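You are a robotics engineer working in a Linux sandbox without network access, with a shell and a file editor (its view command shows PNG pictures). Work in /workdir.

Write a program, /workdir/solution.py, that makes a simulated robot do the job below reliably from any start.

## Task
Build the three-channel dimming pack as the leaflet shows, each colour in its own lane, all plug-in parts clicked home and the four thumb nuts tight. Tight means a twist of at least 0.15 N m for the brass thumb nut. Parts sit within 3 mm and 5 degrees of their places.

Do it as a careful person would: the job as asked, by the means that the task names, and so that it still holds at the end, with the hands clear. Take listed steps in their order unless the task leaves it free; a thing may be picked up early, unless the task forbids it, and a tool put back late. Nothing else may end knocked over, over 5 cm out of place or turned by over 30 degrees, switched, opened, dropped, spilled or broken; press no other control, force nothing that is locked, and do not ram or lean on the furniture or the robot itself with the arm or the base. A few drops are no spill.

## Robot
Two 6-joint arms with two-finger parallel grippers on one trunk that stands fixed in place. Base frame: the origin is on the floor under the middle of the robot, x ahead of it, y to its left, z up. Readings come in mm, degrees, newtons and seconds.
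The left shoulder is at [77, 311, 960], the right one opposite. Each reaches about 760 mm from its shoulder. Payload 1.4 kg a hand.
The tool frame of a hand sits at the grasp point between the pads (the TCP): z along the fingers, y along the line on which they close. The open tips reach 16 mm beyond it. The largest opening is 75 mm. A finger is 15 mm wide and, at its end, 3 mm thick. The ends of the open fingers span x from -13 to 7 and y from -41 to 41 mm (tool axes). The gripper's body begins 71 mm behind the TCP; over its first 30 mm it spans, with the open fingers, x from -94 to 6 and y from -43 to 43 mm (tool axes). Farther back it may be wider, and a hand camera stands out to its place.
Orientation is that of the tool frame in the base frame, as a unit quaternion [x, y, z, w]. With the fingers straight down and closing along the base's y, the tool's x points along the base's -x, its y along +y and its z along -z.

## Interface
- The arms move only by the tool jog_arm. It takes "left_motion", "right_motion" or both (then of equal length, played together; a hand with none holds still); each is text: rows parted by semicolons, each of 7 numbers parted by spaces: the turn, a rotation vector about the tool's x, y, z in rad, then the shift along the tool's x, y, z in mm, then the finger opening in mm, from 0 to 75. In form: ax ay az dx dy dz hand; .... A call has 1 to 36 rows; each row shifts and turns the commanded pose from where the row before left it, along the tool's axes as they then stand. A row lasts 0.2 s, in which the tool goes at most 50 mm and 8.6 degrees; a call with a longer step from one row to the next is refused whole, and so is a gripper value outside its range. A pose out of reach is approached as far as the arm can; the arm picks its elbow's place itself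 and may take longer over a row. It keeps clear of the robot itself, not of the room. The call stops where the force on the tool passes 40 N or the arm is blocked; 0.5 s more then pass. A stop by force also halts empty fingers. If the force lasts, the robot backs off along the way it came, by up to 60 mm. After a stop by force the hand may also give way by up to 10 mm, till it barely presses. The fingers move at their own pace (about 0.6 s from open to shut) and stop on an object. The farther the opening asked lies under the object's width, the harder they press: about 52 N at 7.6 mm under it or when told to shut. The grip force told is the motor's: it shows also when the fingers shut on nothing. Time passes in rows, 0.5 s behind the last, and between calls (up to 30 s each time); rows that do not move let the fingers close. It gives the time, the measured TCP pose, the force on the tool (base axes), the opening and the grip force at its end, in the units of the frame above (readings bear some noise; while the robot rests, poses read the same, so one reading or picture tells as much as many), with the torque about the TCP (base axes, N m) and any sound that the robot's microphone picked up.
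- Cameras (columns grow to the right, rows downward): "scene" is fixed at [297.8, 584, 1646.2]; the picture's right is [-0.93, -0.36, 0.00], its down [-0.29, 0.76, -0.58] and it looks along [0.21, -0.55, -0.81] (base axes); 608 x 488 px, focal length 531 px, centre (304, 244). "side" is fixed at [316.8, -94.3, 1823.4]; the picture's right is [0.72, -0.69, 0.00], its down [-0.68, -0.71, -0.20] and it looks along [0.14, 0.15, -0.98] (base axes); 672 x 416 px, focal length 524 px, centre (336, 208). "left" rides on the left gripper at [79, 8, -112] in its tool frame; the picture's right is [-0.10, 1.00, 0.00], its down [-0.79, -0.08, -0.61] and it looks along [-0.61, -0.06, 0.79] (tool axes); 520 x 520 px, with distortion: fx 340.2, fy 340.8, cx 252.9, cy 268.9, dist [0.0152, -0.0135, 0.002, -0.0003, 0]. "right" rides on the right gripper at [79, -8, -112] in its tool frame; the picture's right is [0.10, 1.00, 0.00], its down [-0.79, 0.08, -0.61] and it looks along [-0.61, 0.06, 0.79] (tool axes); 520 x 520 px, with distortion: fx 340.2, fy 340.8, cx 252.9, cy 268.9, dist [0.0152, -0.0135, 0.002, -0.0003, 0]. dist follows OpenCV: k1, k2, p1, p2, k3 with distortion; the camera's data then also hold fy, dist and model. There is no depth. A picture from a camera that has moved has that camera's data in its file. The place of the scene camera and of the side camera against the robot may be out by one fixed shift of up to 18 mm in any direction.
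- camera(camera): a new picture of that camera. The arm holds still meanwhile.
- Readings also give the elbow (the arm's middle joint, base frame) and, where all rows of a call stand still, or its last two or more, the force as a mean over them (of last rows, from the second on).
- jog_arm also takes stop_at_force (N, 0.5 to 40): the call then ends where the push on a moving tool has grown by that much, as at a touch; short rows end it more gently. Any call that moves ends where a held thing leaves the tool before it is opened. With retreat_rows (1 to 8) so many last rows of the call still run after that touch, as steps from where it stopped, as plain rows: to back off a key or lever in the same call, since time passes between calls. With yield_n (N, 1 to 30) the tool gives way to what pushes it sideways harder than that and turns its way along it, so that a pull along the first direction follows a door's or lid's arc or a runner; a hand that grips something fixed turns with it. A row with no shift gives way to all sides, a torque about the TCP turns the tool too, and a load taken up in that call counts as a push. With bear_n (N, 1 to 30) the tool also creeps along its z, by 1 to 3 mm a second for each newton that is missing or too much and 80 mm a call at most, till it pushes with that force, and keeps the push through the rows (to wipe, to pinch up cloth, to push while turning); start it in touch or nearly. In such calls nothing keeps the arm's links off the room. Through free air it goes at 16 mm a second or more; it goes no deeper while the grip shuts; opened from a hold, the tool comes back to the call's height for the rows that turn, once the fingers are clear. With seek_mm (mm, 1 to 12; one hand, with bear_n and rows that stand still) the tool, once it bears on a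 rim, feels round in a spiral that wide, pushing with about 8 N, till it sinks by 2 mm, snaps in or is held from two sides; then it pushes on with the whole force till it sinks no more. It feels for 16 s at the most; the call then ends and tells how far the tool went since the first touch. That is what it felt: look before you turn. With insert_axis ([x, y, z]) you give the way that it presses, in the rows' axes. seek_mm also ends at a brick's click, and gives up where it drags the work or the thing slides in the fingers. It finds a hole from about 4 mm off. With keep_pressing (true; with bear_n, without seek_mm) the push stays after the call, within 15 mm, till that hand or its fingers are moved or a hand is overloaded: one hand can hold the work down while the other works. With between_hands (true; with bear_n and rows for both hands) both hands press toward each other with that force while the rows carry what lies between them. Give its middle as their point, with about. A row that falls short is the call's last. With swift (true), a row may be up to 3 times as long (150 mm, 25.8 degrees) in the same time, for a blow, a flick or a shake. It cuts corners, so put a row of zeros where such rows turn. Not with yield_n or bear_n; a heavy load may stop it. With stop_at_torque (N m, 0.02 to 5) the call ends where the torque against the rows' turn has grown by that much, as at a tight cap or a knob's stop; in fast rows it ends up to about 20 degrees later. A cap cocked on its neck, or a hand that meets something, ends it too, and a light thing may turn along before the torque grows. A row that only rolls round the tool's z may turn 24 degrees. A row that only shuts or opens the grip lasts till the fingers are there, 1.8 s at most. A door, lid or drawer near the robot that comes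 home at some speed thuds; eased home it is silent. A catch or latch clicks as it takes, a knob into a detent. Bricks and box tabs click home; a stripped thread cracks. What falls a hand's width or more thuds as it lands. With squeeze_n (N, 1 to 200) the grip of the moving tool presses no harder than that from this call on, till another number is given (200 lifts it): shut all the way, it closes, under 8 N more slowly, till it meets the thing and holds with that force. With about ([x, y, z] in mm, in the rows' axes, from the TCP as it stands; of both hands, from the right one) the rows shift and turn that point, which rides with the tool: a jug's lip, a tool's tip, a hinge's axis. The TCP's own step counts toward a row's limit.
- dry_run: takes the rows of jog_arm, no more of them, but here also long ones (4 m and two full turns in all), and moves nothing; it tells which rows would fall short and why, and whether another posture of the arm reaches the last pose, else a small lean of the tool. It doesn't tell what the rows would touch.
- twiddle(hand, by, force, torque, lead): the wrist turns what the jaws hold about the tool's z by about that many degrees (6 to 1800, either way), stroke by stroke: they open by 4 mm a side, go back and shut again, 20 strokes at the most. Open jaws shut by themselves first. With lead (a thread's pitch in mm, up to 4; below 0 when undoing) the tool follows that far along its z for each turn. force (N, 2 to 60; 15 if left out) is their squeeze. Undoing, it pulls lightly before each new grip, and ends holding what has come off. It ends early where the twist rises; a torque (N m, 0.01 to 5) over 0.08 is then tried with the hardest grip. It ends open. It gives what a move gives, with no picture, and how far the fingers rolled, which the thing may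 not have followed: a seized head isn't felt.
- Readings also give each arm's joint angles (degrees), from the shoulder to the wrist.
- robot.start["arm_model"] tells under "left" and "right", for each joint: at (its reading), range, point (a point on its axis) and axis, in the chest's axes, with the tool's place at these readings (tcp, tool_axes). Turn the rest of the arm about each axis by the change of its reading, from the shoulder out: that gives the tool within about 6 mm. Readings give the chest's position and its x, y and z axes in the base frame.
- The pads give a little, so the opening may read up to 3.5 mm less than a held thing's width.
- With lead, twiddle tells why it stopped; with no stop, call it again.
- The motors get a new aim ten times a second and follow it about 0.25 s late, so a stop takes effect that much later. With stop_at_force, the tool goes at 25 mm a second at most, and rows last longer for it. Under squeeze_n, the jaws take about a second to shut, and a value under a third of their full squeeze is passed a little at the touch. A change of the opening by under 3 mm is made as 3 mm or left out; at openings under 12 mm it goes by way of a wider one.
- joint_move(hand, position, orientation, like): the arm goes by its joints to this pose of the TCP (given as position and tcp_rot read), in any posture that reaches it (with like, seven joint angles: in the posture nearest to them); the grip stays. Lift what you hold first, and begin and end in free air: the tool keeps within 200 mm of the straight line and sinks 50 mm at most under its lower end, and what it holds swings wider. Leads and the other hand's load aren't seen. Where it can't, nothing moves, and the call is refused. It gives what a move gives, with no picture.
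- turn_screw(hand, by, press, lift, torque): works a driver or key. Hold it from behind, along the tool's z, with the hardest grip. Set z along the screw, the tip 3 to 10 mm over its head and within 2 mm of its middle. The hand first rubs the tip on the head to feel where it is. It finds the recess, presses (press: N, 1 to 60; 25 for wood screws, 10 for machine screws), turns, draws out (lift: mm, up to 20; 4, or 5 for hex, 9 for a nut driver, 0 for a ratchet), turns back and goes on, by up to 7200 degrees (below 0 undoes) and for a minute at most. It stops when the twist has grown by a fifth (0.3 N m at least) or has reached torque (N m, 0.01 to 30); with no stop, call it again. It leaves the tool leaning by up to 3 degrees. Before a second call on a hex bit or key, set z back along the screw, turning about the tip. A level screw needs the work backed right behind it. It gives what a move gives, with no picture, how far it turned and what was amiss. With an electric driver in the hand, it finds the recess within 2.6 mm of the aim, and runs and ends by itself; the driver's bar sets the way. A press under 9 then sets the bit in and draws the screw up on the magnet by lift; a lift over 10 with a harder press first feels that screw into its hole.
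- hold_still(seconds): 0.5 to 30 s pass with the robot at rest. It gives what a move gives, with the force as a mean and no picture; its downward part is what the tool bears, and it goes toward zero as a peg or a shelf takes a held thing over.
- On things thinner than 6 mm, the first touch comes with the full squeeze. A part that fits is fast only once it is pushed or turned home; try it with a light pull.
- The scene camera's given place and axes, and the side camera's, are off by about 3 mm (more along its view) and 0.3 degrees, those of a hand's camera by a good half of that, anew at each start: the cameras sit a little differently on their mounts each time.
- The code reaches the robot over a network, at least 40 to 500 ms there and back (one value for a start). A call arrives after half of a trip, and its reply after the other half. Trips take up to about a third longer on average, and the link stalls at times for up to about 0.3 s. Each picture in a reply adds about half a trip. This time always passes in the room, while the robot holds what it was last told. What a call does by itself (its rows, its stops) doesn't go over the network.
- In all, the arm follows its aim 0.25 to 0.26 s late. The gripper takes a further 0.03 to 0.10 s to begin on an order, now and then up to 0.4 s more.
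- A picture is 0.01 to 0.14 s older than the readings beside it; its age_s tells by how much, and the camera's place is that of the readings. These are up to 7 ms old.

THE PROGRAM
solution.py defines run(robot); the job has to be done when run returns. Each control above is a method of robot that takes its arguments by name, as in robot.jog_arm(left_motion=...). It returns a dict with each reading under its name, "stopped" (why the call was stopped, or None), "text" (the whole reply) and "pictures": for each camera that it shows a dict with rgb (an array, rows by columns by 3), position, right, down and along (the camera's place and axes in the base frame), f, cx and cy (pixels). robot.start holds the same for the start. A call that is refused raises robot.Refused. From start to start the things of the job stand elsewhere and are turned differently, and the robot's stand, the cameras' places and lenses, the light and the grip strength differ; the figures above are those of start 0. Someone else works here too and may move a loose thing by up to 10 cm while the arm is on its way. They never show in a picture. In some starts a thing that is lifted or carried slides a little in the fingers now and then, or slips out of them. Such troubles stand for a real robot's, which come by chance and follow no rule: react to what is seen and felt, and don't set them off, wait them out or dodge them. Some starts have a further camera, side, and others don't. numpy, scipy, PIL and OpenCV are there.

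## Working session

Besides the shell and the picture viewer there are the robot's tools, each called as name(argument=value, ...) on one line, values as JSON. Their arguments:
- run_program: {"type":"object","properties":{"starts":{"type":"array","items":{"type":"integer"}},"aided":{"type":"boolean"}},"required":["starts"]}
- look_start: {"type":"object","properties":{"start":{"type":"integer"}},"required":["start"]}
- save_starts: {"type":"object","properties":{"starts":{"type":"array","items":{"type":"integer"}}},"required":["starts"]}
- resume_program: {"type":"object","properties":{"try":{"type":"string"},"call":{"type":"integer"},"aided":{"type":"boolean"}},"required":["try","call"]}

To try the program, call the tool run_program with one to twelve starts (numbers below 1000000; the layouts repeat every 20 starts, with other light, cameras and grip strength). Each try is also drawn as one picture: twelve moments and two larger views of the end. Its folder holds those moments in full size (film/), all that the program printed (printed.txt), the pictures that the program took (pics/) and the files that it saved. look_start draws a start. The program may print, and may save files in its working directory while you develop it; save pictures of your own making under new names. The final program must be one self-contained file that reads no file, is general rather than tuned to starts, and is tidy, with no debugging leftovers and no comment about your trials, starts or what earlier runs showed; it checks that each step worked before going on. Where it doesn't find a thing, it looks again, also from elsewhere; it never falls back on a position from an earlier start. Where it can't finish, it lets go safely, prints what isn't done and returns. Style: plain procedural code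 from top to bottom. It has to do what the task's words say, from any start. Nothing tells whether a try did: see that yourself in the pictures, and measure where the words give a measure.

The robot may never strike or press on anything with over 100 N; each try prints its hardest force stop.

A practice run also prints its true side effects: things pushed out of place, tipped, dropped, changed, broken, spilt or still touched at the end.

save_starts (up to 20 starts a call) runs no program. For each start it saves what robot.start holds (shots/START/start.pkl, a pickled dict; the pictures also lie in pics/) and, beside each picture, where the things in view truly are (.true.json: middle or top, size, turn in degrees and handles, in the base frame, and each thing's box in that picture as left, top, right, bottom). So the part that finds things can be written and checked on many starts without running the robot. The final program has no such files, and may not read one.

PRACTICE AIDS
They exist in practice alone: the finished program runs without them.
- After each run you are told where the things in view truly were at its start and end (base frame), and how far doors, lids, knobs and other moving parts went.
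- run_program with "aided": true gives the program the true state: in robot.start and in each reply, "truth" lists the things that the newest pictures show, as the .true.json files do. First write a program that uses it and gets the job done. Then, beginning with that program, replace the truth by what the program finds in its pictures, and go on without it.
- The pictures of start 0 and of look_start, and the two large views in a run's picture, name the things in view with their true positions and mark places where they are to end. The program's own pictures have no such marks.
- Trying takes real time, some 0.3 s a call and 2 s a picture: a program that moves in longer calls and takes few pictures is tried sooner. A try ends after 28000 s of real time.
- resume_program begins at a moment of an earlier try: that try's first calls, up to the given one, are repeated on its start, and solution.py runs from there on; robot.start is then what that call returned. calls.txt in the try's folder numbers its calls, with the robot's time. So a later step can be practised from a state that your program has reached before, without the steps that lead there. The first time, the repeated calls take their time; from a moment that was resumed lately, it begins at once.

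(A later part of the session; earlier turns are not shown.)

run_program(starts=[123,124,126,128,131,134,135,136,137,138])

```text
start 123: the program ran to its end; ended at 3352 s after 1945 calls; force stops 0; side effects: none; picture: runs/040_start123/film.png
truly, at the start (base frame, mm): black face plate middle [576.0, -353.0, 778.0], turned -90.0 degrees; white outlet module middle [569.0, 231.0, 767.0], turned -160.0 degrees; white outlet module middle [480.0, 186.0, 767.0], turned -167.0 degrees; white outlet module middle [593.0, 74.0, 767.0], turned -170.0 degrees; yellow fuse middle [397.0, 223.0, 757.0], turned 36.0 degrees; yellow fuse middle [560.0, 127.0, 757.0], turned -76.0 degrees; yellow fuse middle [562.0, 185.0, 757.0], turned -108.0 degrees; red dimmer module middle [495.0, 103.0, 766.0], turned -60.0 degrees; green dimmer module middle [424.0, -48.0, 766.0], turned -40.0 degrees; blue dimmer module middle [307.0, 286.0, 763.0], turned 56.0 degrees; brass thumb nut middle [457.0, 245.0, 757.0], turned 176.0 degrees; brass thumb nut middle [347.0, 86.0, 757.0], turned 119.0 degrees; brass thumb nut middle [451.0, 11.0, 757.0], turned 40.0 degrees; brass thumb nut middle [330.0, 3.0, 746.0], turned -178.0 degrees; red lamp lens middle [375.0, -379.0, 758.0], turned -163.0 degrees; green lamp lens middle [420.0, -444.0, 758.0], turned 52.0 degrees
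truly, at the end (base frame, mm): black face plate middle [554.0, -96.0, 802.0], turned -91.0 degrees; white outlet module middle [590.0, -159.0, 777.0], turned 89.0 degrees; white outlet module middle [591.0, -97.0, 777.0], turned -91.0 degrees; white outlet module middle [592.0, -35.0, 777.0], turned -91.0 degrees; yellow fuse middle [556.0, -34.0, 771.0], turned -91.0 degrees; yellow fuse middle [553.0, -158.0, 771.0], turned -91.0 degrees; red dimmer module middle [520.0, -33.0, 783.0], turned 89.0 degrees; green dimmer module middle [519.0, -95.0, 783.0], turned -92.0 degrees; blue dimmer module middle [517.0, -157.0, 783.0], turned 89.0 degrees; brass thumb nut middle [499.0, -198.0, 796.0], turned 156.0 degrees; brass thumb nut middle [503.0, 8.0, 796.0], turned 70.0 degrees; brass thumb nut middle [605.0, -200.0, 796.0], turned -102.0 degrees; brass thumb nut middle [609.0, 6.0, 796.0], turned -76.0 degrees; red lamp lens middle [556.0, -34.0, 797.0], turned -16.0 degrees; green lamp lens middle [555.0, -96.0, 797.0], turned 138.0 degrees; blue lamp lens middle [554.0, -158.0, 797.0], turned -55.0 degrees
Setback: the left arm was stopped: stopped in row 5 (left hand): the held thing left the tool; the commanded pose is now the measured one
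Setback: the case did not follow
Setback: the outlet is no longer there

start 124: the program ran to its end; ended at 2670 s after 1509 calls; force stops 0; side effects: none; picture: runs/040_start124/film.png
truly, at the start (base frame, mm): black face plate middle [526.0, -303.0, 778.0], turned -90.0 degrees; white outlet module middle [507.0, 307.0, 767.0], turned -131.0 degrees; white outlet module middle [447.0, 134.0, 767.0], turned 4.0 degrees; white outlet module middle [537.0, 123.0, 767.0], turned -91.0 degrees; yellow fuse middle [310.0, 288.0, 757.0], turned -132.0 degrees; yellow fuse middle [494.0, 203.0, 762.0], turned -90.0 degrees; yellow fuse middle [494.0, 133.0, 762.0], turned -90.0 degrees; red dimmer module middle [441.0, 201.0, 766.0], turned 3.0 degrees; green dimmer module middle [380.0, 31.0, 766.0], turned 94.0 degrees; blue dimmer module middle [403.0, 276.0, 766.0], turned -168.0 degrees; brass thumb nut middle [412.0, 321.0, 757.0], turned -158.0 degrees; brass thumb nut middle [284.0, 110.0, 749.0], turned -23.0 degrees; brass thumb nut middle [386.0, 82.0, 757.0], turned -88.0 degrees; brass thumb nut middle [357.0, 198.0, 757.0], turned 149.0 degrees; red lamp lens middle [349.0, -299.0, 758.0], turned -90.0 degrees; green lamp lens middle [375.0, -234.0, 758.0], turned 5.0 degrees
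truly, at the end (base frame, mm): black face plate middle [500.0, -44.0, 802.0], turned -89.0 degrees; white outlet module middle [537.0, -105.0, 777.0], turned -89.0 degrees; white outlet module middle [535.0, 19.0, 777.0], turned -89.0 degrees; white outlet module middle [536.0, -43.0, 777.0], turned -89.0 degrees; yellow fuse middle [501.0, -106.0, 771.0], turned -90.0 degrees; yellow fuse middle [500.0, -44.0, 771.0], turned -89.0 degrees; yellow fuse middle [499.0, 18.0, 771.0], turned -89.0 degrees; red dimmer module middle [463.0, 18.0, 783.0], turned 91.0 degrees; green dimmer module middle [464.0, -44.0, 783.0], turned 91.0 degrees; blue dimmer module middle [465.0, -106.0, 783.0], turned -89.0 degrees; brass thumb nut middle [448.0, -147.0, 796.0], turned -13.0 degrees; brass thumb nut middle [554.0, -146.0, 796.0], turned 151.0 degrees; brass thumb nut middle [551.0, 60.0, 796.0], turned 55.0 degrees; brass thumb nut middle [445.0, 59.0, 796.0], turned 169.0 degrees; red lamp lens middle [500.0, 18.0, 797.0], turned 17.0 degrees; green lamp lens middle [501.0, -44.0, 797.0], turned 59.0 degrees
Setback: the left arm was stopped: stopped in row 4 (left hand): the held thing left the tool; the commanded pose is now the measured one

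start 126: the program ran to its end; ended at 2835 s after 1804 calls; force stops 1, the hardest at 40 N; side effects: none; picture: runs/040_start126/film.png
truly, at the start (base frame, mm): black face plate middle [526.0, -303.0, 778.0], turned -90.0 degrees; white outlet module middle [559.0, 273.0, 767.0], turned -90.0 degrees; white outlet module middle [559.0, 203.0, 767.0], turned -90.0 degrees; white outlet module middle [559.0, 133.0, 767.0], turned -90.0 degrees; yellow fuse middle [597.0, 352.0, 751.0], turned 165.0 degrees; yellow fuse middle [506.0, 240.0, 757.0], turned 13.0 degrees; yellow fuse middle [494.0, 133.0, 762.0], turned -90.0 degrees; red dimmer module middle [443.0, 114.0, 766.0], turned 42.0 degrees; green dimmer module middle [372.0, 15.0, 766.0], turned 135.0 degrees; blue dimmer module middle [284.0, 331.0, 755.0], turned 70.0 degrees; brass thumb nut middle [380.0, 259.0, 757.0], turned 141.0 degrees; brass thumb nut middle [309.0, 134.0, 757.0], turned 72.0 degrees; brass thumb nut middle [363.0, 103.0, 757.0], turned -40.0 degrees; brass thumb nut middle [281.0, 211.0, 746.0], turned -178.0 degrees; red lamp lens middle [324.0, -409.0, 758.0], turned -103.0 degrees; green lamp lens middle [432.0, -351.0, 758.0], turned -157.0 degrees
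truly, at the end (base frame, mm): black face plate middle [494.0, -44.0, 802.0], turned -88.0 degrees; white outlet module middle [533.0, -105.0, 777.0], turned -88.0 degrees; white outlet module middle [531.0, -43.0, 777.0], turned -88.0 degrees; white outlet module middle [529.0, 19.0, 777.0], turned -88.0 degrees; yellow fuse middle [497.0, -105.0, 772.0], turned -88.0 degrees; yellow fuse middle [495.0, -44.0, 771.0], turned 92.0 degrees; yellow fuse middle [493.0, 18.0, 771.0], turned -88.0 degrees; red dimmer module middle [457.0, 17.0, 783.0], turned 92.0 degrees; green dimmer module middle [459.0, -45.0, 783.0], turned -88.0 degrees; blue dimmer module middle [461.0, -107.0, 783.0], turned 92.0 degrees; brass thumb nut middle [444.0, -149.0, 796.0], turned -128.0 degrees; brass thumb nut middle [550.0, -145.0, 796.0], turned 6.0 degrees; brass thumb nut middle [544.0, 61.0, 796.0], turned 25.0 degrees; brass thumb nut middle [438.0, 57.0, 796.0], turned 23.0 degrees; red lamp lens middle [493.0, 18.0, 797.0], turned 37.0 degrees; green lamp lens middle [495.0, -44.0, 797.0], turned -124.0 degrees
Setback: the nut did not get tight
Setback: the right arm was stopped: stopped in row 4 (right hand): the held thing left the tool; the commanded pose is now the measured one

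start 128: the program ran to its end; ended at 2650 s after 1812 calls; force stops 0; side effects: none; picture: runs/040_start128/film.png
truly, at the start (base frame, mm): black face plate middle [526.0, -353.0, 778.0], turned -90.0 degrees; white outlet module middle [559.0, 223.0, 767.0], turned -90.0 degrees; white outlet module middle [559.0, 153.0, 767.0], turned -90.0 degrees; white outlet module middle [559.0, 83.0, 767.0], turned -90.0 degrees; yellow fuse middle [544.0, 304.0, 751.0], turned 163.0 degrees; yellow fuse middle [500.0, 191.0, 757.0], turned -67.0 degrees; yellow fuse middle [511.0, 152.0, 757.0], turned 88.0 degrees; red dimmer module middle [424.0, 153.0, 774.0], turned -90.0 degrees; green dimmer module middle [424.0, 83.0, 774.0], turned -90.0 degrees; blue dimmer module middle [449.0, 294.0, 762.0], turned 70.0 degrees; brass thumb nut middle [324.0, 204.0, 757.0], turned 156.0 degrees; brass thumb nut middle [398.0, 19.0, 757.0], turned 18.0 degrees; brass thumb nut middle [280.0, 28.0, 746.0], turned -22.0 degrees; brass thumb nut middle [352.0, 139.0, 757.0], turned -81.0 degrees; red lamp lens middle [348.0, -362.0, 758.0], turned -116.0 degrees; green lamp lens middle [362.0, -409.0, 758.0], turned 83.0 degrees
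truly, at the end (base frame, mm): black face plate middle [493.0, -90.0, 802.0], turned -90.0 degrees; white outlet module middle [530.0, -153.0, 777.0], turned -90.0 degrees; white outlet module middle [530.0, -90.0, 777.0], turned 90.0 degrees; white outlet module middle [530.0, -29.0, 777.0], turned -89.0 degrees; yellow fuse middle [494.0, -152.0, 771.0], turned -90.0 degrees; yellow fuse middle [494.0, -91.0, 771.0], turned 90.0 degrees; yellow fuse middle [494.0, -29.0, 771.0], turned 89.0 degrees; red dimmer module middle [458.0, -29.0, 783.0], turned -90.0 degrees; green dimmer module middle [458.0, -91.0, 783.0], turned -91.0 degrees; blue dimmer module middle [458.0, -152.0, 783.0], turned -90.0 degrees; brass thumb nut middle [440.0, -193.0, 796.0], turned -48.0 degrees; brass thumb nut middle [546.0, 12.0, 796.0], turned 177.0 degrees; brass thumb nut middle [546.0, -194.0, 796.0], turned -81.0 degrees; brass thumb nut middle [440.0, 13.0, 796.0], turned -50.0 degrees; red lamp lens middle [495.0, -28.0, 797.0], turned -54.0 degrees; green lamp lens middle [494.0, -90.0, 797.0], turned 105.0 degrees
Setback: the fingers missed the dimmer
Setback: the fingers missed the dimmer
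Setback: the dimmer is no longer there

start 131: the program ran to its end; ended at 2351 s after 1569 calls; force stops 0; side effects: none; picture: runs/040_start131/film.png
truly, at the start (base frame, mm): black face plate middle [576.0, -253.0, 778.0], turned -90.0 degrees; white outlet module middle [609.0, 323.0, 767.0], turned -90.0 degrees; white outlet module middle [609.0, 253.0, 767.0], turned -90.0 degrees; white outlet module middle [609.0, 183.0, 767.0], turned -90.0 degrees; yellow fuse middle [498.0, 380.0, 757.0], turned -74.0 degrees; yellow fuse middle [563.0, 241.0, 757.0], turned 39.0 degrees; yellow fuse middle [492.0, 205.0, 757.0], turned -169.0 degrees; red dimmer module middle [502.0, 274.0, 766.0], turned 164.0 degrees; green dimmer module middle [388.0, 55.0, 766.0], turned 18.0 degrees; blue dimmer module middle [385.0, 415.0, 763.0], turned -3.0 degrees; brass thumb nut middle [429.0, 368.0, 757.0], turned -42.0 degrees; brass thumb nut middle [348.0, 247.0, 757.0], turned 146.0 degrees; brass thumb nut middle [443.0, 216.0, 757.0], turned -159.0 degrees; brass thumb nut middle [388.0, 141.0, 757.0], turned -180.0 degrees; red lamp lens middle [476.0, -212.0, 758.0], turned 11.0 degrees; green lamp lens middle [373.0, -271.0, 758.0], turned 28.0 degrees
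truly, at the end (base frame, mm): black face plate middle [552.0, 19.0, 802.0], turned -88.0 degrees; white outlet module middle [590.0, -42.0, 777.0], turned -88.0 degrees; white outlet module middle [589.0, 20.0, 777.0], turned -88.0 degrees; white outlet module middle [586.0, 82.0, 777.0], turned -88.0 degrees; yellow fuse middle [554.0, -44.0, 771.0], turned 92.0 degrees; yellow fuse middle [552.0, 19.0, 771.0], turned 91.0 degrees; yellow fuse middle [551.0, 80.0, 771.0], turned 91.0 degrees; red dimmer module middle [515.0, 79.0, 783.0], turned 92.0 degrees; green dimmer module middle [516.0, 17.0, 783.0], turned 92.0 degrees; blue dimmer module middle [518.0, -45.0, 783.0], turned -88.0 degrees; brass thumb nut middle [502.0, -86.0, 796.0], turned 39.0 degrees; brass thumb nut middle [495.0, 120.0, 796.0], turned -133.0 degrees; brass thumb nut middle [608.0, -83.0, 796.0], turned 153.0 degrees; brass thumb nut middle [601.0, 123.0, 796.0], turned -136.0 degrees; red lamp lens middle [551.0, 81.0, 797.0], turned 107.0 degrees; green lamp lens middle [553.0, 19.0, 797.0], turned 49.0 degrees
Setback: the case did not follow
Setback: the case did not follow
Setback: the fingers missed the fuse

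start 134: the program ran to its end; ended at 2188 s after 1451 calls; force stops 1, the hardest at 40 N; side effects: none; picture: runs/040_start134/film.png
truly, at the start (base frame, mm): black face plate middle [476.0, -353.0, 778.0], turned -90.0 degrees; white outlet module middle [470.0, 262.0, 767.0], turned 73.0 degrees; white outlet module middle [509.0, 153.0, 767.0], turned -90.0 degrees; white outlet module middle [512.0, 73.0, 767.0], turned 108.0 degrees; yellow fuse middle [314.0, 237.0, 757.0], turned -96.0 degrees; yellow fuse middle [328.0, -24.0, 757.0], turned 175.0 degrees; yellow fuse middle [355.0, -227.0, 757.0], turned -75.0 degrees; red dimmer module middle [395.0, 107.0, 766.0], turned -80.0 degrees; green dimmer module middle [296.0, -81.0, 766.0], turned 125.0 degrees; blue dimmer module middle [408.0, 232.0, 766.0], turned 109.0 degrees; brass thumb nut middle [284.0, 296.0, 752.0], turned 179.0 degrees; brass thumb nut middle [304.0, 25.0, 757.0], turned 113.0 degrees; brass thumb nut middle [253.0, 35.0, 757.0], turned -54.0 degrees; brass thumb nut middle [317.0, 80.0, 757.0], turned -113.0 degrees; red lamp lens middle [365.0, -463.0, 758.0], turned 121.0 degrees; green lamp lens middle [296.0, -443.0, 758.0], turned -4.0 degrees
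truly, at the end (base frame, mm): black face plate middle [445.0, -91.0, 802.0], turned -89.0 degrees; white outlet module middle [483.0, -152.0, 776.0], turned 91.0 degrees; white outlet module middle [481.0, -90.0, 776.0], turned -89.0 degrees; white outlet module middle [480.0, -28.0, 777.0], turned 91.0 degrees; yellow fuse middle [447.0, -153.0, 771.0], turned -89.0 degrees; yellow fuse middle [444.0, -29.0, 771.0], turned -89.0 degrees; red dimmer module middle [408.0, -30.0, 783.0], turned 91.0 degrees; green dimmer module middle [409.0, -92.0, 783.0], turned -89.0 degrees; brass thumb nut middle [394.0, -195.0, 796.0], turned 108.0 degrees; brass thumb nut middle [495.0, 13.0, 796.0], turned -155.0 degrees; brass thumb nut middle [389.0, 11.0, 796.0], turned 9.0 degrees; brass thumb nut middle [500.0, -193.0, 796.0], turned -169.0 degrees; red lamp lens middle [445.0, -29.0, 797.0], turned -81.0 degrees; green lamp lens middle [446.0, -91.0, 797.0], turned 52.0 degrees; blue lamp lens middle [447.0, -153.0, 797.0], turned 83.0 degrees; red knob middle [408.0, -30.0, 802.0], turned -31.0 degrees

start 135: the program ran to its end; ended at 2560 s after 1392 calls; force stops 0; side effects: none; picture: runs/040_start135/film.png
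truly, at the start (base frame, mm): black face plate middle [526.0, -253.0, 778.0], turned -90.0 degrees; white outlet module middle [559.0, 323.0, 767.0], turned -90.0 degrees; white outlet module middle [559.0, 253.0, 767.0], turned -90.0 degrees; white outlet module middle [372.0, 6.0, 767.0], turned 1.0 degrees; yellow fuse middle [463.0, 372.0, 757.0], turned 43.0 degrees; yellow fuse middle [494.0, 253.0, 762.0], turned -90.0 degrees; yellow fuse middle [478.0, 169.0, 757.0], turned 5.0 degrees; red dimmer module middle [346.0, 83.0, 766.0], turned 176.0 degrees; green dimmer module middle [380.0, -144.0, 766.0], turned 79.0 degrees; blue dimmer module middle [335.0, 378.0, 766.0], turned 126.0 degrees; brass thumb nut middle [414.0, 335.0, 757.0], turned -58.0 degrees; brass thumb nut middle [307.0, 171.0, 757.0], turned 115.0 degrees; brass thumb nut middle [375.0, 223.0, 757.0], turned -33.0 degrees; brass thumb nut middle [388.0, 147.0, 757.0], turned 64.0 degrees; red lamp lens middle [352.0, -278.0, 758.0], turned 134.0 degrees; green lamp lens middle [371.0, -323.0, 758.0], turned -70.0 degrees
truly, at the end (base frame, mm): black face plate middle [495.0, 13.0, 802.0], turned -91.0 degrees; white outlet module middle [530.0, -50.0, 777.0], turned -91.0 degrees; white outlet module middle [531.0, 12.0, 777.0], turned -91.0 degrees; white outlet module middle [532.0, 74.0, 777.0], turned 89.0 degrees; yellow fuse middle [494.0, -50.0, 771.0], turned 89.0 degrees; yellow fuse middle [495.0, 12.0, 771.0], turned 89.0 degrees; yellow fuse middle [496.0, 74.0, 771.0], turned 89.0 degrees; red dimmer module middle [461.0, 75.0, 783.0], turned -91.0 degrees; green dimmer module middle [459.0, 13.0, 783.0], turned 89.0 degrees; blue dimmer module middle [458.0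, -49.0, 783.0], turned 89.0 degrees; brass thumb nut middle [439.0, -89.0, 796.0], turned 6.0 degrees; brass thumb nut middle [545.0, -92.0, 796.0], turned 161.0 degrees; brass thumb nut middle [443.0, 117.0, 796.0], turned 15.0 degrees; brass thumb nut middle [549.0, 114.0, 796.0], turned 176.0 degrees; red lamp lens middle [497.0, 74.0, 797.0], turned 20.0 degrees; green lamp lens middle [496.0, 12.0, 797.0], turned -31.0 degrees

start 136: the program ran to its end; ended at 2548 s after 1697 calls; force stops 1, the hardest at 46 N; side effects: none; picture: runs/040_start136/film.png
truly, at the start (base frame, mm): black face plate middle [576.0, -253.0, 778.0], turned -90.0 degrees; white outlet module middle [706.0, 351.0, 754.0], turned 92.0 degrees; white outlet module middle [420.0, 32.0, 767.0], turned -87.0 degrees; white outlet module middle [559.0, 163.0, 767.0], turned 51.0 degrees; yellow fuse middle [329.0, 321.0, 751.0], turned 171.0 degrees; yellow fuse middle [411.0, 95.0, 757.0], turned 4.0 degrees; yellow fuse middle [573.0, 277.0, 757.0], turned 86.0 degrees; red dimmer module middle [474.0, 253.0, 774.0], turned -90.0 degrees; green dimmer module middle [532.0, 275.0, 766.0], turned -83.0 degrees; blue dimmer module middle [457.0, 399.0, 762.0], turned 53.0 degrees; brass thumb nut middle [541.0, 326.0, 757.0], turned -101.0 degrees; brass thumb nut middle [350.0, 244.0, 757.0], turned -167.0 degrees; brass thumb nut middle [416.0, 195.0, 757.0], turned -152.0 degrees; brass thumb nut middle [399.0, 137.0, 757.0], turned -90.0 degrees; red lamp lens middle [388.0, -284.0, 758.0], turned 160.0 degrees; green lamp lens middle [398.0, -324.0, 758.0], turned -123.0 degrees
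truly, at the end (base frame, mm): black face plate middle [555.0, 19.0, 802.0], turned -88.0 degrees; white outlet module middle [594.0, -41.0, 777.0], turned -88.0 degrees; white outlet module middle [590.0, 83.0, 777.0], turned -88.0 degrees; white outlet module middle [592.0, 20.0, 776.0], turned -88.0 degrees; yellow fuse middle [558.0, -43.0, 771.0], turned 92.0 degrees; yellow fuse middle [554.0, 81.0, 771.0], turned 92.0 degrees; yellow fuse middle [556.0, 19.0, 771.0], turned 92.0 degrees; red dimmer module middle [519.0, 80.0, 783.0], turned -89.0 degrees; green dimmer module middle [520.0, 18.0, 783.0], turned 92.0 degrees; blue dimmer module middle [522.0, -44.0, 783.0], turned -88.0 degrees; brass thumb nut middle [505.0, -85.0, 796.0], turned 3.0 degrees; brass thumb nut middle [499.0, 121.0, 796.0], turned -130.0 degrees; brass thumb nut middle [611.0, -82.0, 796.0], turned -94.0 degrees; brass thumb nut middle [605.0, 124.0, 796.0], turned -64.0 degrees; red lamp lens middle [554.0, 81.0, 797.0], turned -50.0 degrees; green lamp lens middle [556.0, 19.0, 797.0], turned 155.0 degrees
Setback: the case did not follow
Setback: the case did not follow
Setback: the left arm was stopped: stopped in row 4 (left hand): the held thing left the tool; the commanded pose is now the measured one
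Setback: the dimmer did not go home

start 137: the program ran to its end; ended at 2478 s after 1497 calls; force stops 4, the hardest at 50 N; side effects: none; picture: runs/040_start137/film.png
truly, at the start (base frame, mm): black face plate middle [476.0, -203.0, 778.0], turned -90.0 degrees; white outlet module middle [509.0, 373.0, 767.0], turned -90.0 degrees; white outlet module middle [509.0, 303.0, 767.0], turned -90.0 degrees; white outlet module middle [509.0, 233.0, 767.0], turned -90.0 degrees; yellow fuse middle [347.0, 370.0, 757.0], turned 124.0 degrees; yellow fuse middle [474.0, 237.0, 757.0], turned 79.0 degrees; yellow fuse middle [423.0, 228.0, 757.0], turned 41.0 degrees; red dimmer module middle [394.0, 303.0, 766.0], turned 153.0 degrees; green dimmer module middle [374.0, 233.0, 774.0], turned -90.0 degrees; blue dimmer module middle [247.0, 148.0, 766.0], turned -111.0 degrees; brass thumb nut middle [454.0, 393.0, 757.0], turned -68.0 degrees; brass thumb nut middle [261.0, 308.0, 757.0], turned 163.0 degrees; brass thumb nut middle [331.0, 251.0, 757.0], turned 93.0 degrees; brass thumb nut middle [277.0, 228.0, 757.0], turned -64.0 degrees; red lamp lens middle [334.0, -187.0, 758.0], turned -90.0 degrees; green lamp lens middle [318.0, -320.0, 758.0], turned -144.0 degrees
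truly, at the end (base frame, mm): black face plate middle [446.0, 61.0, 802.0], turned -90.0 degrees; white outlet module middle [483.0, -1.0, 777.0], turned -90.0 degrees; white outlet module middle [483.0, 61.0, 777.0], turned -90.0 degrees; white outlet module middle [482.0, 123.0, 777.0], turned -89.0 degrees; yellow fuse middle [447.0, -1.0, 771.0], turned -90.0 degrees; yellow fuse middle [446.0, 61.0, 771.0], turned -90.0 degrees; yellow fuse middle [446.0, 123.0, 771.0], turned -90.0 degrees; red dimmer module middle [410.0, 123.0, 783.0], turned 90.0 degrees; green dimmer module middle [411.0, 61.0, 783.0], turned -90.0 degrees; blue dimmer module middle [411.0, -1.0, 783.0], turned -90.0 degrees; brass thumb nut middle [393.0, -43.0, 796.0], turned -92.0 degrees; brass thumb nut middle [392.0, 163.0, 796.0], turned -122.0 degrees; brass thumb nut middle [498.0, 164.0, 796.0], turned 125.0 degrees; brass thumb nut middle [499.0, -42.0, 796.0], turned 173.0 degrees; red lamp lens middle [446.0, 123.0, 797.0], turned 132.0 degrees; green lamp lens middle [447.0, 61.0, 797.0], turned -69.0 degrees
Setback: the right arm cannot bring the nut to its seat
Setback: the lens did not go home

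start 138: the program ran to its end; ended at 2229 s after 1436 calls; force stops 0; side effects: none; picture: runs/040_start138/film.png
truly, at the start (base frame, mm): black face plate middle [526.0, -303.0, 778.0], turned -90.0 degrees; white outlet module middle [582.0, 120.0, 767.0], turned -1.0 degrees; white outlet module middle [559.0, 203.0, 767.0], turned -90.0 degrees; white outlet module middle [521.0, 121.0, 767.0], turned -41.0 degrees; yellow fuse middle [465.0, 283.0, 757.0], turned 140.0 degrees; yellow fuse middle [476.0, 232.0, 757.0], turned -49.0 degrees; yellow fuse middle [329.0, 17.0, 757.0], turned 10.0 degrees; red dimmer module middle [376.0, -7.0, 766.0], turned 177.0 degrees; green dimmer module middle [441.0, 181.0, 766.0], turned -170.0 degrees; blue dimmer module middle [363.0, 327.0, 766.0], turned 164.0 degrees; brass thumb nut middle [423.0, 320.0, 757.0], turned 164.0 degrees; brass thumb nut middle [366.0, 192.0, 757.0], turned -1.0 degrees; brass thumb nut middle [356.0, 110.0, 757.0], turned -98.0 degrees; brass thumb nut middle [335.0, 61.0, 757.0], turned 97.0 degrees; red lamp lens middle [422.0, -321.0, 758.0], turned -104.0 degrees; green lamp lens middle [370.0, -408.0, 758.0], turned 157.0 degrees
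truly, at the end (base frame, mm): black face plate middle [497.0, -44.0, 802.0], turned -89.0 degrees; white outlet module middle [534.0, -43.0, 776.0], turned 91.0 degrees; white outlet module middle [535.0, -105.0, 777.0], turned 91.0 degrees; white outlet module middle [533.0, 19.0, 777.0], turned -89.0 degrees; yellow fuse middle [499.0, -106.0, 771.0], turned -89.0 degrees; yellow fuse middle [498.0, -44.0, 771.0], turned -89.0 degrees; yellow fuse middle [496.0, 18.0, 771.0], turned 91.0 degrees; red dimmer module middle [460.0, 18.0, 783.0], turned 91.0 degrees; green dimmer module middle [462.0, -44.0, 783.0], turned 91.0 degrees; blue dimmer module middle [463.0, -106.0, 783.0], turned 91.0 degrees; brass thumb nut middle [446.0, -148.0, 796.0], turned -44.0 degrees; brass thumb nut middle [442.0, 58.0, 796.0], turned 54.0 degrees; brass thumb nut middle [552.0, -145.0, 796.0], turned 168.0 degrees; brass thumb nut middle [548.0, 61.0, 796.0], turned 129.0 degrees; red lamp lens middle [497.0, 18.0, 797.0], turned 10.0 degrees; green lamp lens middle [498.0, -44.0, 797.0], turned 85.0 degrees
```

```bash
cd /workdir; grep "ALL DONE\|NOT DONE\|CRASH\|crack\|thud\|GONE\|TROUBLE" runs/040_start*/log.txt | cut -c1-220; wc -l src/*
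```

```text
runs/040_start123/log.txt:[259 c159 v55] TROUBLE the left arm was stopped: stopped in row 5 (left hand): the held thing left the tool; the commanded pose is now the measured one
runs/040_start123/log.txt:[501 c308 v91] TROUBLE the case did not follow
runs/040_start123/log.txt:[630 c395 v104] TROUBLE the outlet is no longer there
runs/040_start123/log.txt:[3344 c1940 v493] ALL DONE
runs/040_start124/log.txt:[1019 c646 v179] TROUBLE the left arm was stopped: stopped in row 4 (left hand): the held thing left the tool; the commanded pose is now the measured one
runs/040_start124/log.txt:[2662 c1504 v390] ALL DONE
runs/040_start126/log.txt:[504 c350 v101]   GONE red dimmer [ 23.9 164.3   4.4] tilt 90 score 0.64 lead 0.28 marks 0.00 sunk 3.23
runs/040_start126/log.txt:[1731 c1119 v295] TROUBLE the nut did not get tight
runs/040_start126/log.txt:[2116 c1346 v357] TROUBLE the right arm was stopped: stopped in row 4 (right hand): the held thing left the tool; the commanded pose is now the measured one
runs/040_start126/log.txt:[2828 c1799 v473] ALL DONE
runs/040_start128/log.txt:[1038 c785 v207] TROUBLE the fingers missed the dimmer
runs/040_start128/log.txt:[1140 c865 v233] TROUBLE the fingers missed the dimmer
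runs/040_start128/log.txt:[1301 c988 v271] TROUBLE the dimmer is no longer there
runs/040_start128/log.txt:[2644 c1807 v468] ALL DONE
runs/040_start131/log.txt:[256 c188 v58] TROUBLE the case did not follow
runs/040_start131/log.txt:[302 c224 v61] TROUBLE the case did not follow
runs/040_start131/log.txt:[784 c595 v150] TROUBLE the fingers missed the fuse
runs/040_start131/log.txt:[858 c651 v172]   GONE blue dimmer [-23.9 412.5  -9.6] tilt 1 score 0.67 lead 0.56 marks 0.83 sunk 2.52
runs/040_start131/log.txt:[2344 c1564 v391] ALL DONE
runs/040_start134/log.txt:[2182 c1446 v368] ALL DONE
runs/040_start135/log.txt:[2551 c1387 v356] ALL DONE
runs/040_start136/log.txt:[293 c209 v64] TROUBLE the case did not follow
runs/040_start136/log.txt:[355 c252 v67] TROUBLE the case did not follow
runs/040_start136/log.txt:[860 c636 v153] TROUBLE the left arm was stopped: stopped in row 4 (left hand): the held thing left the tool; the commanded pose is now the measured one
runs/040_start136/log.txt:[1225 c908 v228] TROUBLE the dimmer did not go home
runs/040_start136/log.txt:[2541 c1692 v416] ALL DONE
runs/040_start137/log.txt:[1272 c831 v229] TROUBLE the right arm cannot bring the nut to its seat
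runs/040_start137/log.txt:[2105 c1256 v324] TROUBLE the lens did not go home
runs/040_start137/log.txt:[2471 c1492 v383] ALL DONE
runs/040_start138/log.txt:[2222 c1431 v355] ALL DONE
   100 src/10_head.py
   113 src/20_arm.py
   103 src/30_motion.py
    63 src/40_shapes.py
    88 src/45_models.py
   137 src/50_vision.py
   156 src/55_room.py
   159 src/60_calib.py
   254 src/65_find.py
   158 src/68_stock.py
   229 src/70_grasp.py
   193 src/75_handle.py
   107 src/80_plug.py
    61 src/84_plate.py
   141 src/86_nuts.py
   124 src/88_case.py
   123 src/90_job.py
  2309 total
```

```bash
cd /workdir; cat src/10_head* src/20_arm* src/30_motion*
```

```text
"""Builds the three-channel dimming pack.

The hand cameras do the measuring. Sightings of the fixed case calibrate each arm, shape models fitted to the
pictures give the pose of every part, and a small search finds grasps (with regrasps on the mat where a part lies
the wrong way). Lengths are in mm and angles in radians; poses are 4 x 4 matrices in the base frame.
"""
import itertools
import math

import cv2
import numpy as np
from scipy.optimize import least_squares
from scipy.spatial import ConvexHull
from scipy.spatial.transform import Rotation

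DEG = math.pi / 180
UP = np.array([0., 0., 1.])
DOWN = np.diag([-1., 1., -1.])
HANDS = ('left', 'right')

state = {}


class Trouble(Exception):
    """A step did not go as planned."""


# ---------------------------------------------------------------------------------------------------- geometry

def about(axis, angle):
    """Rotation about a coordinate axis (0, 1 or 2); the angle may be an array."""
    i, j = (axis + 1) % 3, (axis + 2) % 3
    turn = np.zeros(np.shape(angle) + (3, 3))
    turn[..., axis, axis] = 1
    turn[..., i, i] = turn[..., j, j] = np.cos(angle)
    turn[..., j, i] = np.sin(angle)
    turn[..., i, j] = -np.sin(angle)
    return turn


def rotation(vector):
    return Rotation.from_rotvec(np.array(vector, float)).as_matrix()


def rotation_vector(turn):
    return Rotation.from_matrix(turn).as_rotvec()


def frame(position=(0, 0, 0), turn=np.eye(3)):
    position = np.asarray(position, float)
    pose = np.zeros(np.broadcast_shapes(position.shape[:-1], turn.shape[:-2]) + (4, 4))
    pose[..., :3, :3], pose[..., :3, 3], pose[..., 3, 3] = turn, position, 1
    return pose


def inverse(pose):
    back = np.swapaxes(pose[..., :3, :3], -1, -2)
    return frame(-(back @ pose[..., :3, 3:])[..., 0], back)


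def carry(pose, points):
    """Points given in a frame, seen from outside it."""
    return np.asarray(points, float) @ np.swapaxes(pose[..., :3, :3], -1, -2) + pose[..., None, :3, 3]


def nudged(pose, step):
    """The pose shifted by step[:3] and turned about its own origin by step[3:], both in outer axes."""
    step = np.asarray(step, float)
    return frame(pose[..., :3, 3] + step[..., :3], rotation(step[..., 3:]) @ pose[..., :3, :3])


def step_between(start, end):
    """The step for which nudged(start, step) is end."""
    turn = rotation_vector(end[..., :3, :3] @ np.swapaxes(start[..., :3, :3], -1, -2))
    return np.concatenate([end[..., :3, 3] - start[..., :3, 3], turn], -1)


def raised(pose, height):
    return frame(pose[..., :3, 3] + np.multiply.outer(height, UP), pose[..., :3, :3])


def apart(first, second):
    """The distance between the origins of two poses."""
    return np.linalg.norm(first[..., :3, 3] - second[..., :3, 3], axis=-1)


def unit(vector):
    return vector / np.maximum(np.linalg.norm(vector, axis=-1, keepdims=True), 1e-9)


def spread(shift, turn):
    """Covariance of a step, from its deviations in mm and degrees."""
    return np.diag(np.r_[np.ones(3) * shift, np.ones(3) * turn * DEG] ** 2)


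def tool_turn(yaw, tilt):
    """Fingers down, then leaned forward (camera low) by tilt and turned about the vertical by yaw."""
    return about(2, yaw) @ about(1, -tilt) @ DOWN


# ---------------------------------------------------------------------------------------------------- arm model

SHOULDER = {'left': np.array([60., 300., 960.]), 'right': np.array([60., -300., 960.])}
SHOULDER_OFFSET, UPPER_ARM, FOREARM, WRIST_LINK = 20., 264., np.array([245., 0., 60.]), 74.
WRIST_TO_TCP = np.array([44., 0., 166.3])
JOINT_LOW = np.array([-139, -82, -61, -173, -83, -111.8]) * DEG
JOINT_HIGH = np.array([139, 112, 80, -6.6, 83, 111.8]) * DEG
STIFFNESS = np.array([80., 80., 80., 10., 10., 10.]) * 1000
FRICTION = np.array([.28, .45, .3, .3, .3, .35]) * DEG
BACKLASH = .13 * DEG
LINK_WEIGHTS = np.array([12., 9., 4.5, 4., 7.])
BAR_CORNER = np.array([170., 440., 866.])
HAND_BALLS = np.array([[0, 24, 8, 8], [0, -24, 8, 8], [-44, 0, -83, 66], [81, 0, -119, 16], [-44, 0, -166, 67]], float)


def arm_chain(hand, joints):
    """Tool pose, a point on each joint axis, and the axes. At zero the upper arm stands and the fingers hang."""
    swing = about(2, joints[..., 0])
    upper, fore, wrist = (swing @ about(1, joints[..., 1:k].sum(-1)) for k in (2, 3, 4))
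    bent = wrist @ about(0, joints[..., 4])
    turn = bent @ about(2, joints[..., 5]) @ DOWN
    shoulder = SHOULDER[hand] + SHOULDER_OFFSET * swing[..., 0]
    elbow = shoulder + UPPER_ARM * upper[..., 2]
    knuckle = elbow + fore @ FOREARM
    centre = knuckle - WRIST_LINK * wrist[..., 2]
    points = np.stack([SHOULDER[hand] + 0 * shoulder, shoulder, elbow, knuckle, centre, centre], -2)
    axes = np.stack([swing[..., 2], swing[..., 1], swing[..., 1], swing[..., 1], wrist[..., 0], bent[..., 2]], -2)
    return frame(centre + turn @ WRIST_TO_TCP, turn), points, axes


def arm_pose(hand, joints):
    return arm_chain(hand, joints)[0]


def arm_joints(hand, pose, least_bend=1.):
    """Joints for a tool pose. A pose beyond reach is drawn in towards the shoulder, at its own height."""
    centre = pose[..., :3, 3] - pose[..., :3, :3] @ WRIST_TO_TCP - SHOULDER[hand]
    swing = np.arctan2(centre[..., 1], centre[..., 0])
    rest = about(2, -swing) @ pose[..., :3, :3] @ DOWN
    pitch = np.arctan2(rest[..., 0, 2], rest[..., 2, 2])
    out = np.hypot(centre[..., 0], centre[..., 1]) - SHOULDER_OFFSET + WRIST_LINK * np.sin(pitch)
    up = centre[..., 2] + WRIST_LINK * np.cos(pitch)
    length, crook = np.linalg.norm(FOREARM), math.atan2(FOREARM[0], FOREARM[2])
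    cosine = (out ** 2 + up ** 2 - UPPER_ARM ** 2 - length ** 2) / (2 * UPPER_ARM * length)
    bend = np.arccos(np.clip(cosine, -1, math.cos(least_bend * DEG)))
    along, across = UPPER_ARM + length * np.cos(bend), length * np.sin(bend)
    lean = np.arccos(np.clip(up / np.hypot(along, across), -1, 1)) - np.arctan2(across, along)
    bank, roll = -np.arcsin(np.clip(rest[..., 1, 2], -1, 1)), np.arctan2(rest[..., 1, 0], rest[..., 1, 1])
    return np.stack([swing, lean, bend - crook, pitch - lean - bend + crook, bank, roll], -1)


def arm_jacobian(hand, joints, point=None):
    """Step of a point on the tool (the TCP by default) for each radian of each joint."""
    pose, points, axes = arm_chain(hand, joints)
    point = pose[:3, 3] if point is None else point
    return np.vstack([np.cross(axes, point - points).T, axes.T])


def gravity_torques(hand, joints):
    pose, points, axes = arm_chain(hand, joints)
    gripper = carry(pose, [[-44, 0, -90]])
    masses = np.concatenate([(points[..., 1:4, :] + points[..., 2:5, :]) / 2, points[..., 5:, :], gripper], -2)
    borne = (np.arange(5) >= np.arange(6)[:, None] - 1) * LINK_WEIGHTS
    levers = borne @ masses - borne.sum(1)[:, None] * points
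    return (np.cross(levers, -UP) * axes).sum(-1) / 1000


def joint_errors(hand, joints, terms=None):
    """How far the joints truly lie from their readings: an offset and a sag under gravity."""
    terms = state[hand]['terms'] if terms is None else terms
    return terms[:6] + terms[6:12] * gravity_torques(hand, joints)


def camera_mount(hand, terms=None):
    terms = state[hand]['terms'] if terms is None else terms
    return nudged(state[hand]['mount'], terms[12:18])


def true_pose(hand, joints, terms=None):
    terms = state[hand]['terms'] if terms is None else terms
    return frame(terms[18:]) @ arm_pose(hand, joints + joint_errors(hand, joints, terms))


def readings_for(hand, pose):
    """The joint readings at which the tool truly has this pose."""
    joints = arm_joints(hand, frame(-state[hand]['terms'][18:]) @ pose, 18.)
    return np.clip(joints - joint_errors(hand, joints - joint_errors(hand, joints)), JOINT_LOW, JOINT_HIGH)


def body_room(hand, joints):
    """How far the hand stays from the bar that carries the arms, from its own shoulder and from its upper arm."""
    pose, points, _ = arm_chain(hand, joints)
    balls, shoulder = carry(pose, HAND_BALLS[:, :3]), points[..., 1:2, :]
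    upper = points[..., 2:3, :] - shoulder
    beyond = np.stack([balls[..., 0], np.abs(balls[..., 1]), balls[..., 2]], -1) - BAR_CORNER
    bar = np.linalg.norm(np.maximum(beyond, 0), axis=-1) + np.minimum(beyond.max(-1), 0)
    base = np.linalg.norm(balls - SHOULDER[hand] + 40 * UP, axis=-1) - 92
    share = np.clip(((balls - shoulder) * upper).sum(-1, keepdims=True) / UPPER_ARM ** 2, 0, 1)
    arm = np.linalg.norm(balls - shoulder - share * upper, axis=-1) - 50
    return (np.minimum(np.minimum(bar, base), arm) - HAND_BALLS[:, 3]).min(-1)


def joint_slack(hand, pose):
    """The least room, in degrees, that any joint has left at a pose; negative where it can't be reached.

    Room to the robot's own body counts as well. Each setback allows a closer pass; the arm keeps clear by itself.
    """
    true = arm_joints(hand, frame(-state[hand]['terms'][18:]) @ pose)
    read = true - joint_errors(hand, true)
    slack = np.minimum(np.minimum(read - JOINT_LOW, JOINT_HIGH - read).min(-1), true[..., 2] - JOINT_LOW[2] - 3 * DEG)
    return np.minimum(slack / DEG, body_room(hand, read) / 3 + min(state['setbacks'], 4))


# ---------------------------------------------------------------------------------------------------- moving

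def reading(hand, name):
    return state['reply'][f'{hand}_{name}']


def read_pose(hand):
    return frame(reading(hand, 'position'), Rotation.from_quat(reading(hand, 'tcp_rot')).as_matrix())


def read_joints(hand):
    """The joints as read, but for the first: it bears no weight, so its link trails the motor by the backlash."""
    return np.r_[state[hand]['swing'], arm_joints(hand, read_pose(hand))[1:]]


def take_reply(reply):
    state['reply'] = reply
    state['sounds'] += reply['text'].partition('heard:')[2]
    for hand in HANDS:
        motor = arm_joints(hand, read_pose(hand))[0]
        state[hand]['swing'] = np.clip(state[hand].get('swing', motor), motor - BACKLASH, motor + BACKLASH)


def tool_pose(hand):
    return true_pose(hand, read_joints(hand))


def play(hand, aims, gaps=None, **options):
    """Commands one joint aim a row. Tells whether the rows ran through."""
    arm = state[hand]
    gaps = [arm['gap']] * len(aims) if gaps is None else gaps
    poses = arm_pose(hand, np.vstack([arm['aim'], np.clip(aims, JOINT_LOW, JOINT_HIGH)]))
    steps = inverse(poses[:-1]) @ poses[1:]
    rows = [' '.join(f'{value:.5f}' for value in (*rotation_vector(step[:3, :3]), *step[:3, 3], gap))
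            for step, gap in zip(steps, gaps)]
    for first in range(0, len(rows), 36):
        take_reply(state['robot'].jog_arm(**{hand + '_motion': '; '.join(rows[first:first + 36])}, **options))
        if state['reply']['stopped']:
            arm.update(aim=np.clip(read_joints(hand), JOINT_LOW, JOINT_HIGH), gap=gaps[first], anchored=False)
            return False
        arm['anchored'] &= 'out of reach' not in state['reply']['text']
    arm.update(aim=arm_joints(hand, poses[-1]), gap=gaps[-1])
    return True


def paced(hand, corners, pace=1.):
    """Rows through joint aims, eased in and out, at a share of the top speed."""
    corners = np.clip(corners, JOINT_LOW, JOINT_HIGH)
    fine = np.vstack([np.linspace(a, b, 12, endpoint=False) for a, b in zip(corners, corners[1:])] + [corners[-1]])
    poses = arm_pose(hand, fine)
    steps = step_between(poses[:-1], poses[1:])
    effort = np.maximum(np.linalg.norm(steps[:, :3], axis=1) / 46, np.linalg.norm(steps[:, 3:], axis=1) / (8 * DEG))
    clock = np.r_[0, np.cumsum(effort / pace + 1e-9)]
    speeds = np.ones(math.ceil(clock[-1] + 1))
    speeds[[0, -1]] = .5
    marks = np.cumsum(speeds) / speeds.sum() * clock[-1]
    return np.column_stack([np.interp(marks, clock, column) for column in fine.T])


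def straight(hand, start, end):
    """Joint readings along a straight line of the tool."""
    step = step_between(start, end)
    count = math.ceil(max(np.linalg.norm(step[:3]) / 12, np.linalg.norm(step[3:]) / (4 * DEG), 1))
    return readings_for(hand, nudged(start, np.linspace(0, 1, count + 1)[1:, None] * step))


def follow(hand, corners, pace=1., gap=None, learn=.4):
    """Takes the arm through joint readings, aiming past them by its friction and by the droop that it has learned."""
    arm = state[hand]
    corners = np.vstack([read_joints(hand), corners])
    drag, aims = arm['aim'] - corners[0] - arm['droop'], [arm['aim']]
    for before, after in zip(corners, corners[1:]):
        share = np.minimum(np.abs(after - before) / (.15 * DEG), 1)
        drag = (1 - share) * np.clip(drag, -FRICTION, FRICTION) + share * FRICTION * np.sign(after - before)
        aims.append(after + arm['droop'] + drag)
    rows = paced(hand, aims, pace)
    if not play(hand, rows, None if gap is None else [gap] * len(rows)):
        raise Trouble(f'the {hand} arm was stopped: {state["reply"]["stopped"]}')
    miss = corners[-1] - read_joints(hand)
    if np.abs(miss).max() > 8 * DEG:
        arm.update(aim=np.clip(read_joints(hand), JOINT_LOW, JOINT_HIGH), anchored=False)
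        raise Trouble(f'the {hand} arm fell short of its goal')
    arm['droop'] = np.clip(arm['droop'] + learn * np.clip(miss, -DEG, DEG), -2 * DEG, 2 * DEG)


def anchor(hand):
    """Makes the commanded pose known, in free air."""
    #D log('    anchor',hand,state[hand]['droop']/DEG)
    joints = np.clip(read_joints(hand), JOINT_LOW + DEG, JOINT_HIGH - DEG)
    pose = arm_pose(hand, joints)
    side = 1 if hand == 'left' else -1
    like = np.insert(joints / DEG * [-side, 1, 1, 1, side, side] + [0, 0, 90, 90, 90, 0], 2, 0)
    take_reply(state['robot'].joint_move(hand=hand, position=pose[:3, 3].tolist(), like=like.tolist(),
                                         orientation=Rotation.from_matrix(pose[:3, :3]).as_quat().tolist()))
    state[hand].update(aim=joints, droop=np.zeros(6), anchored=True)


def set_gap(hand, gap, **options):
    """Moves the fingers and gives the opening that they reach."""
    play(hand, [state[hand]['aim']], [float(np.clip(gap, 0, 75))], **options)
    return reading(hand, 'finger_gap')
```

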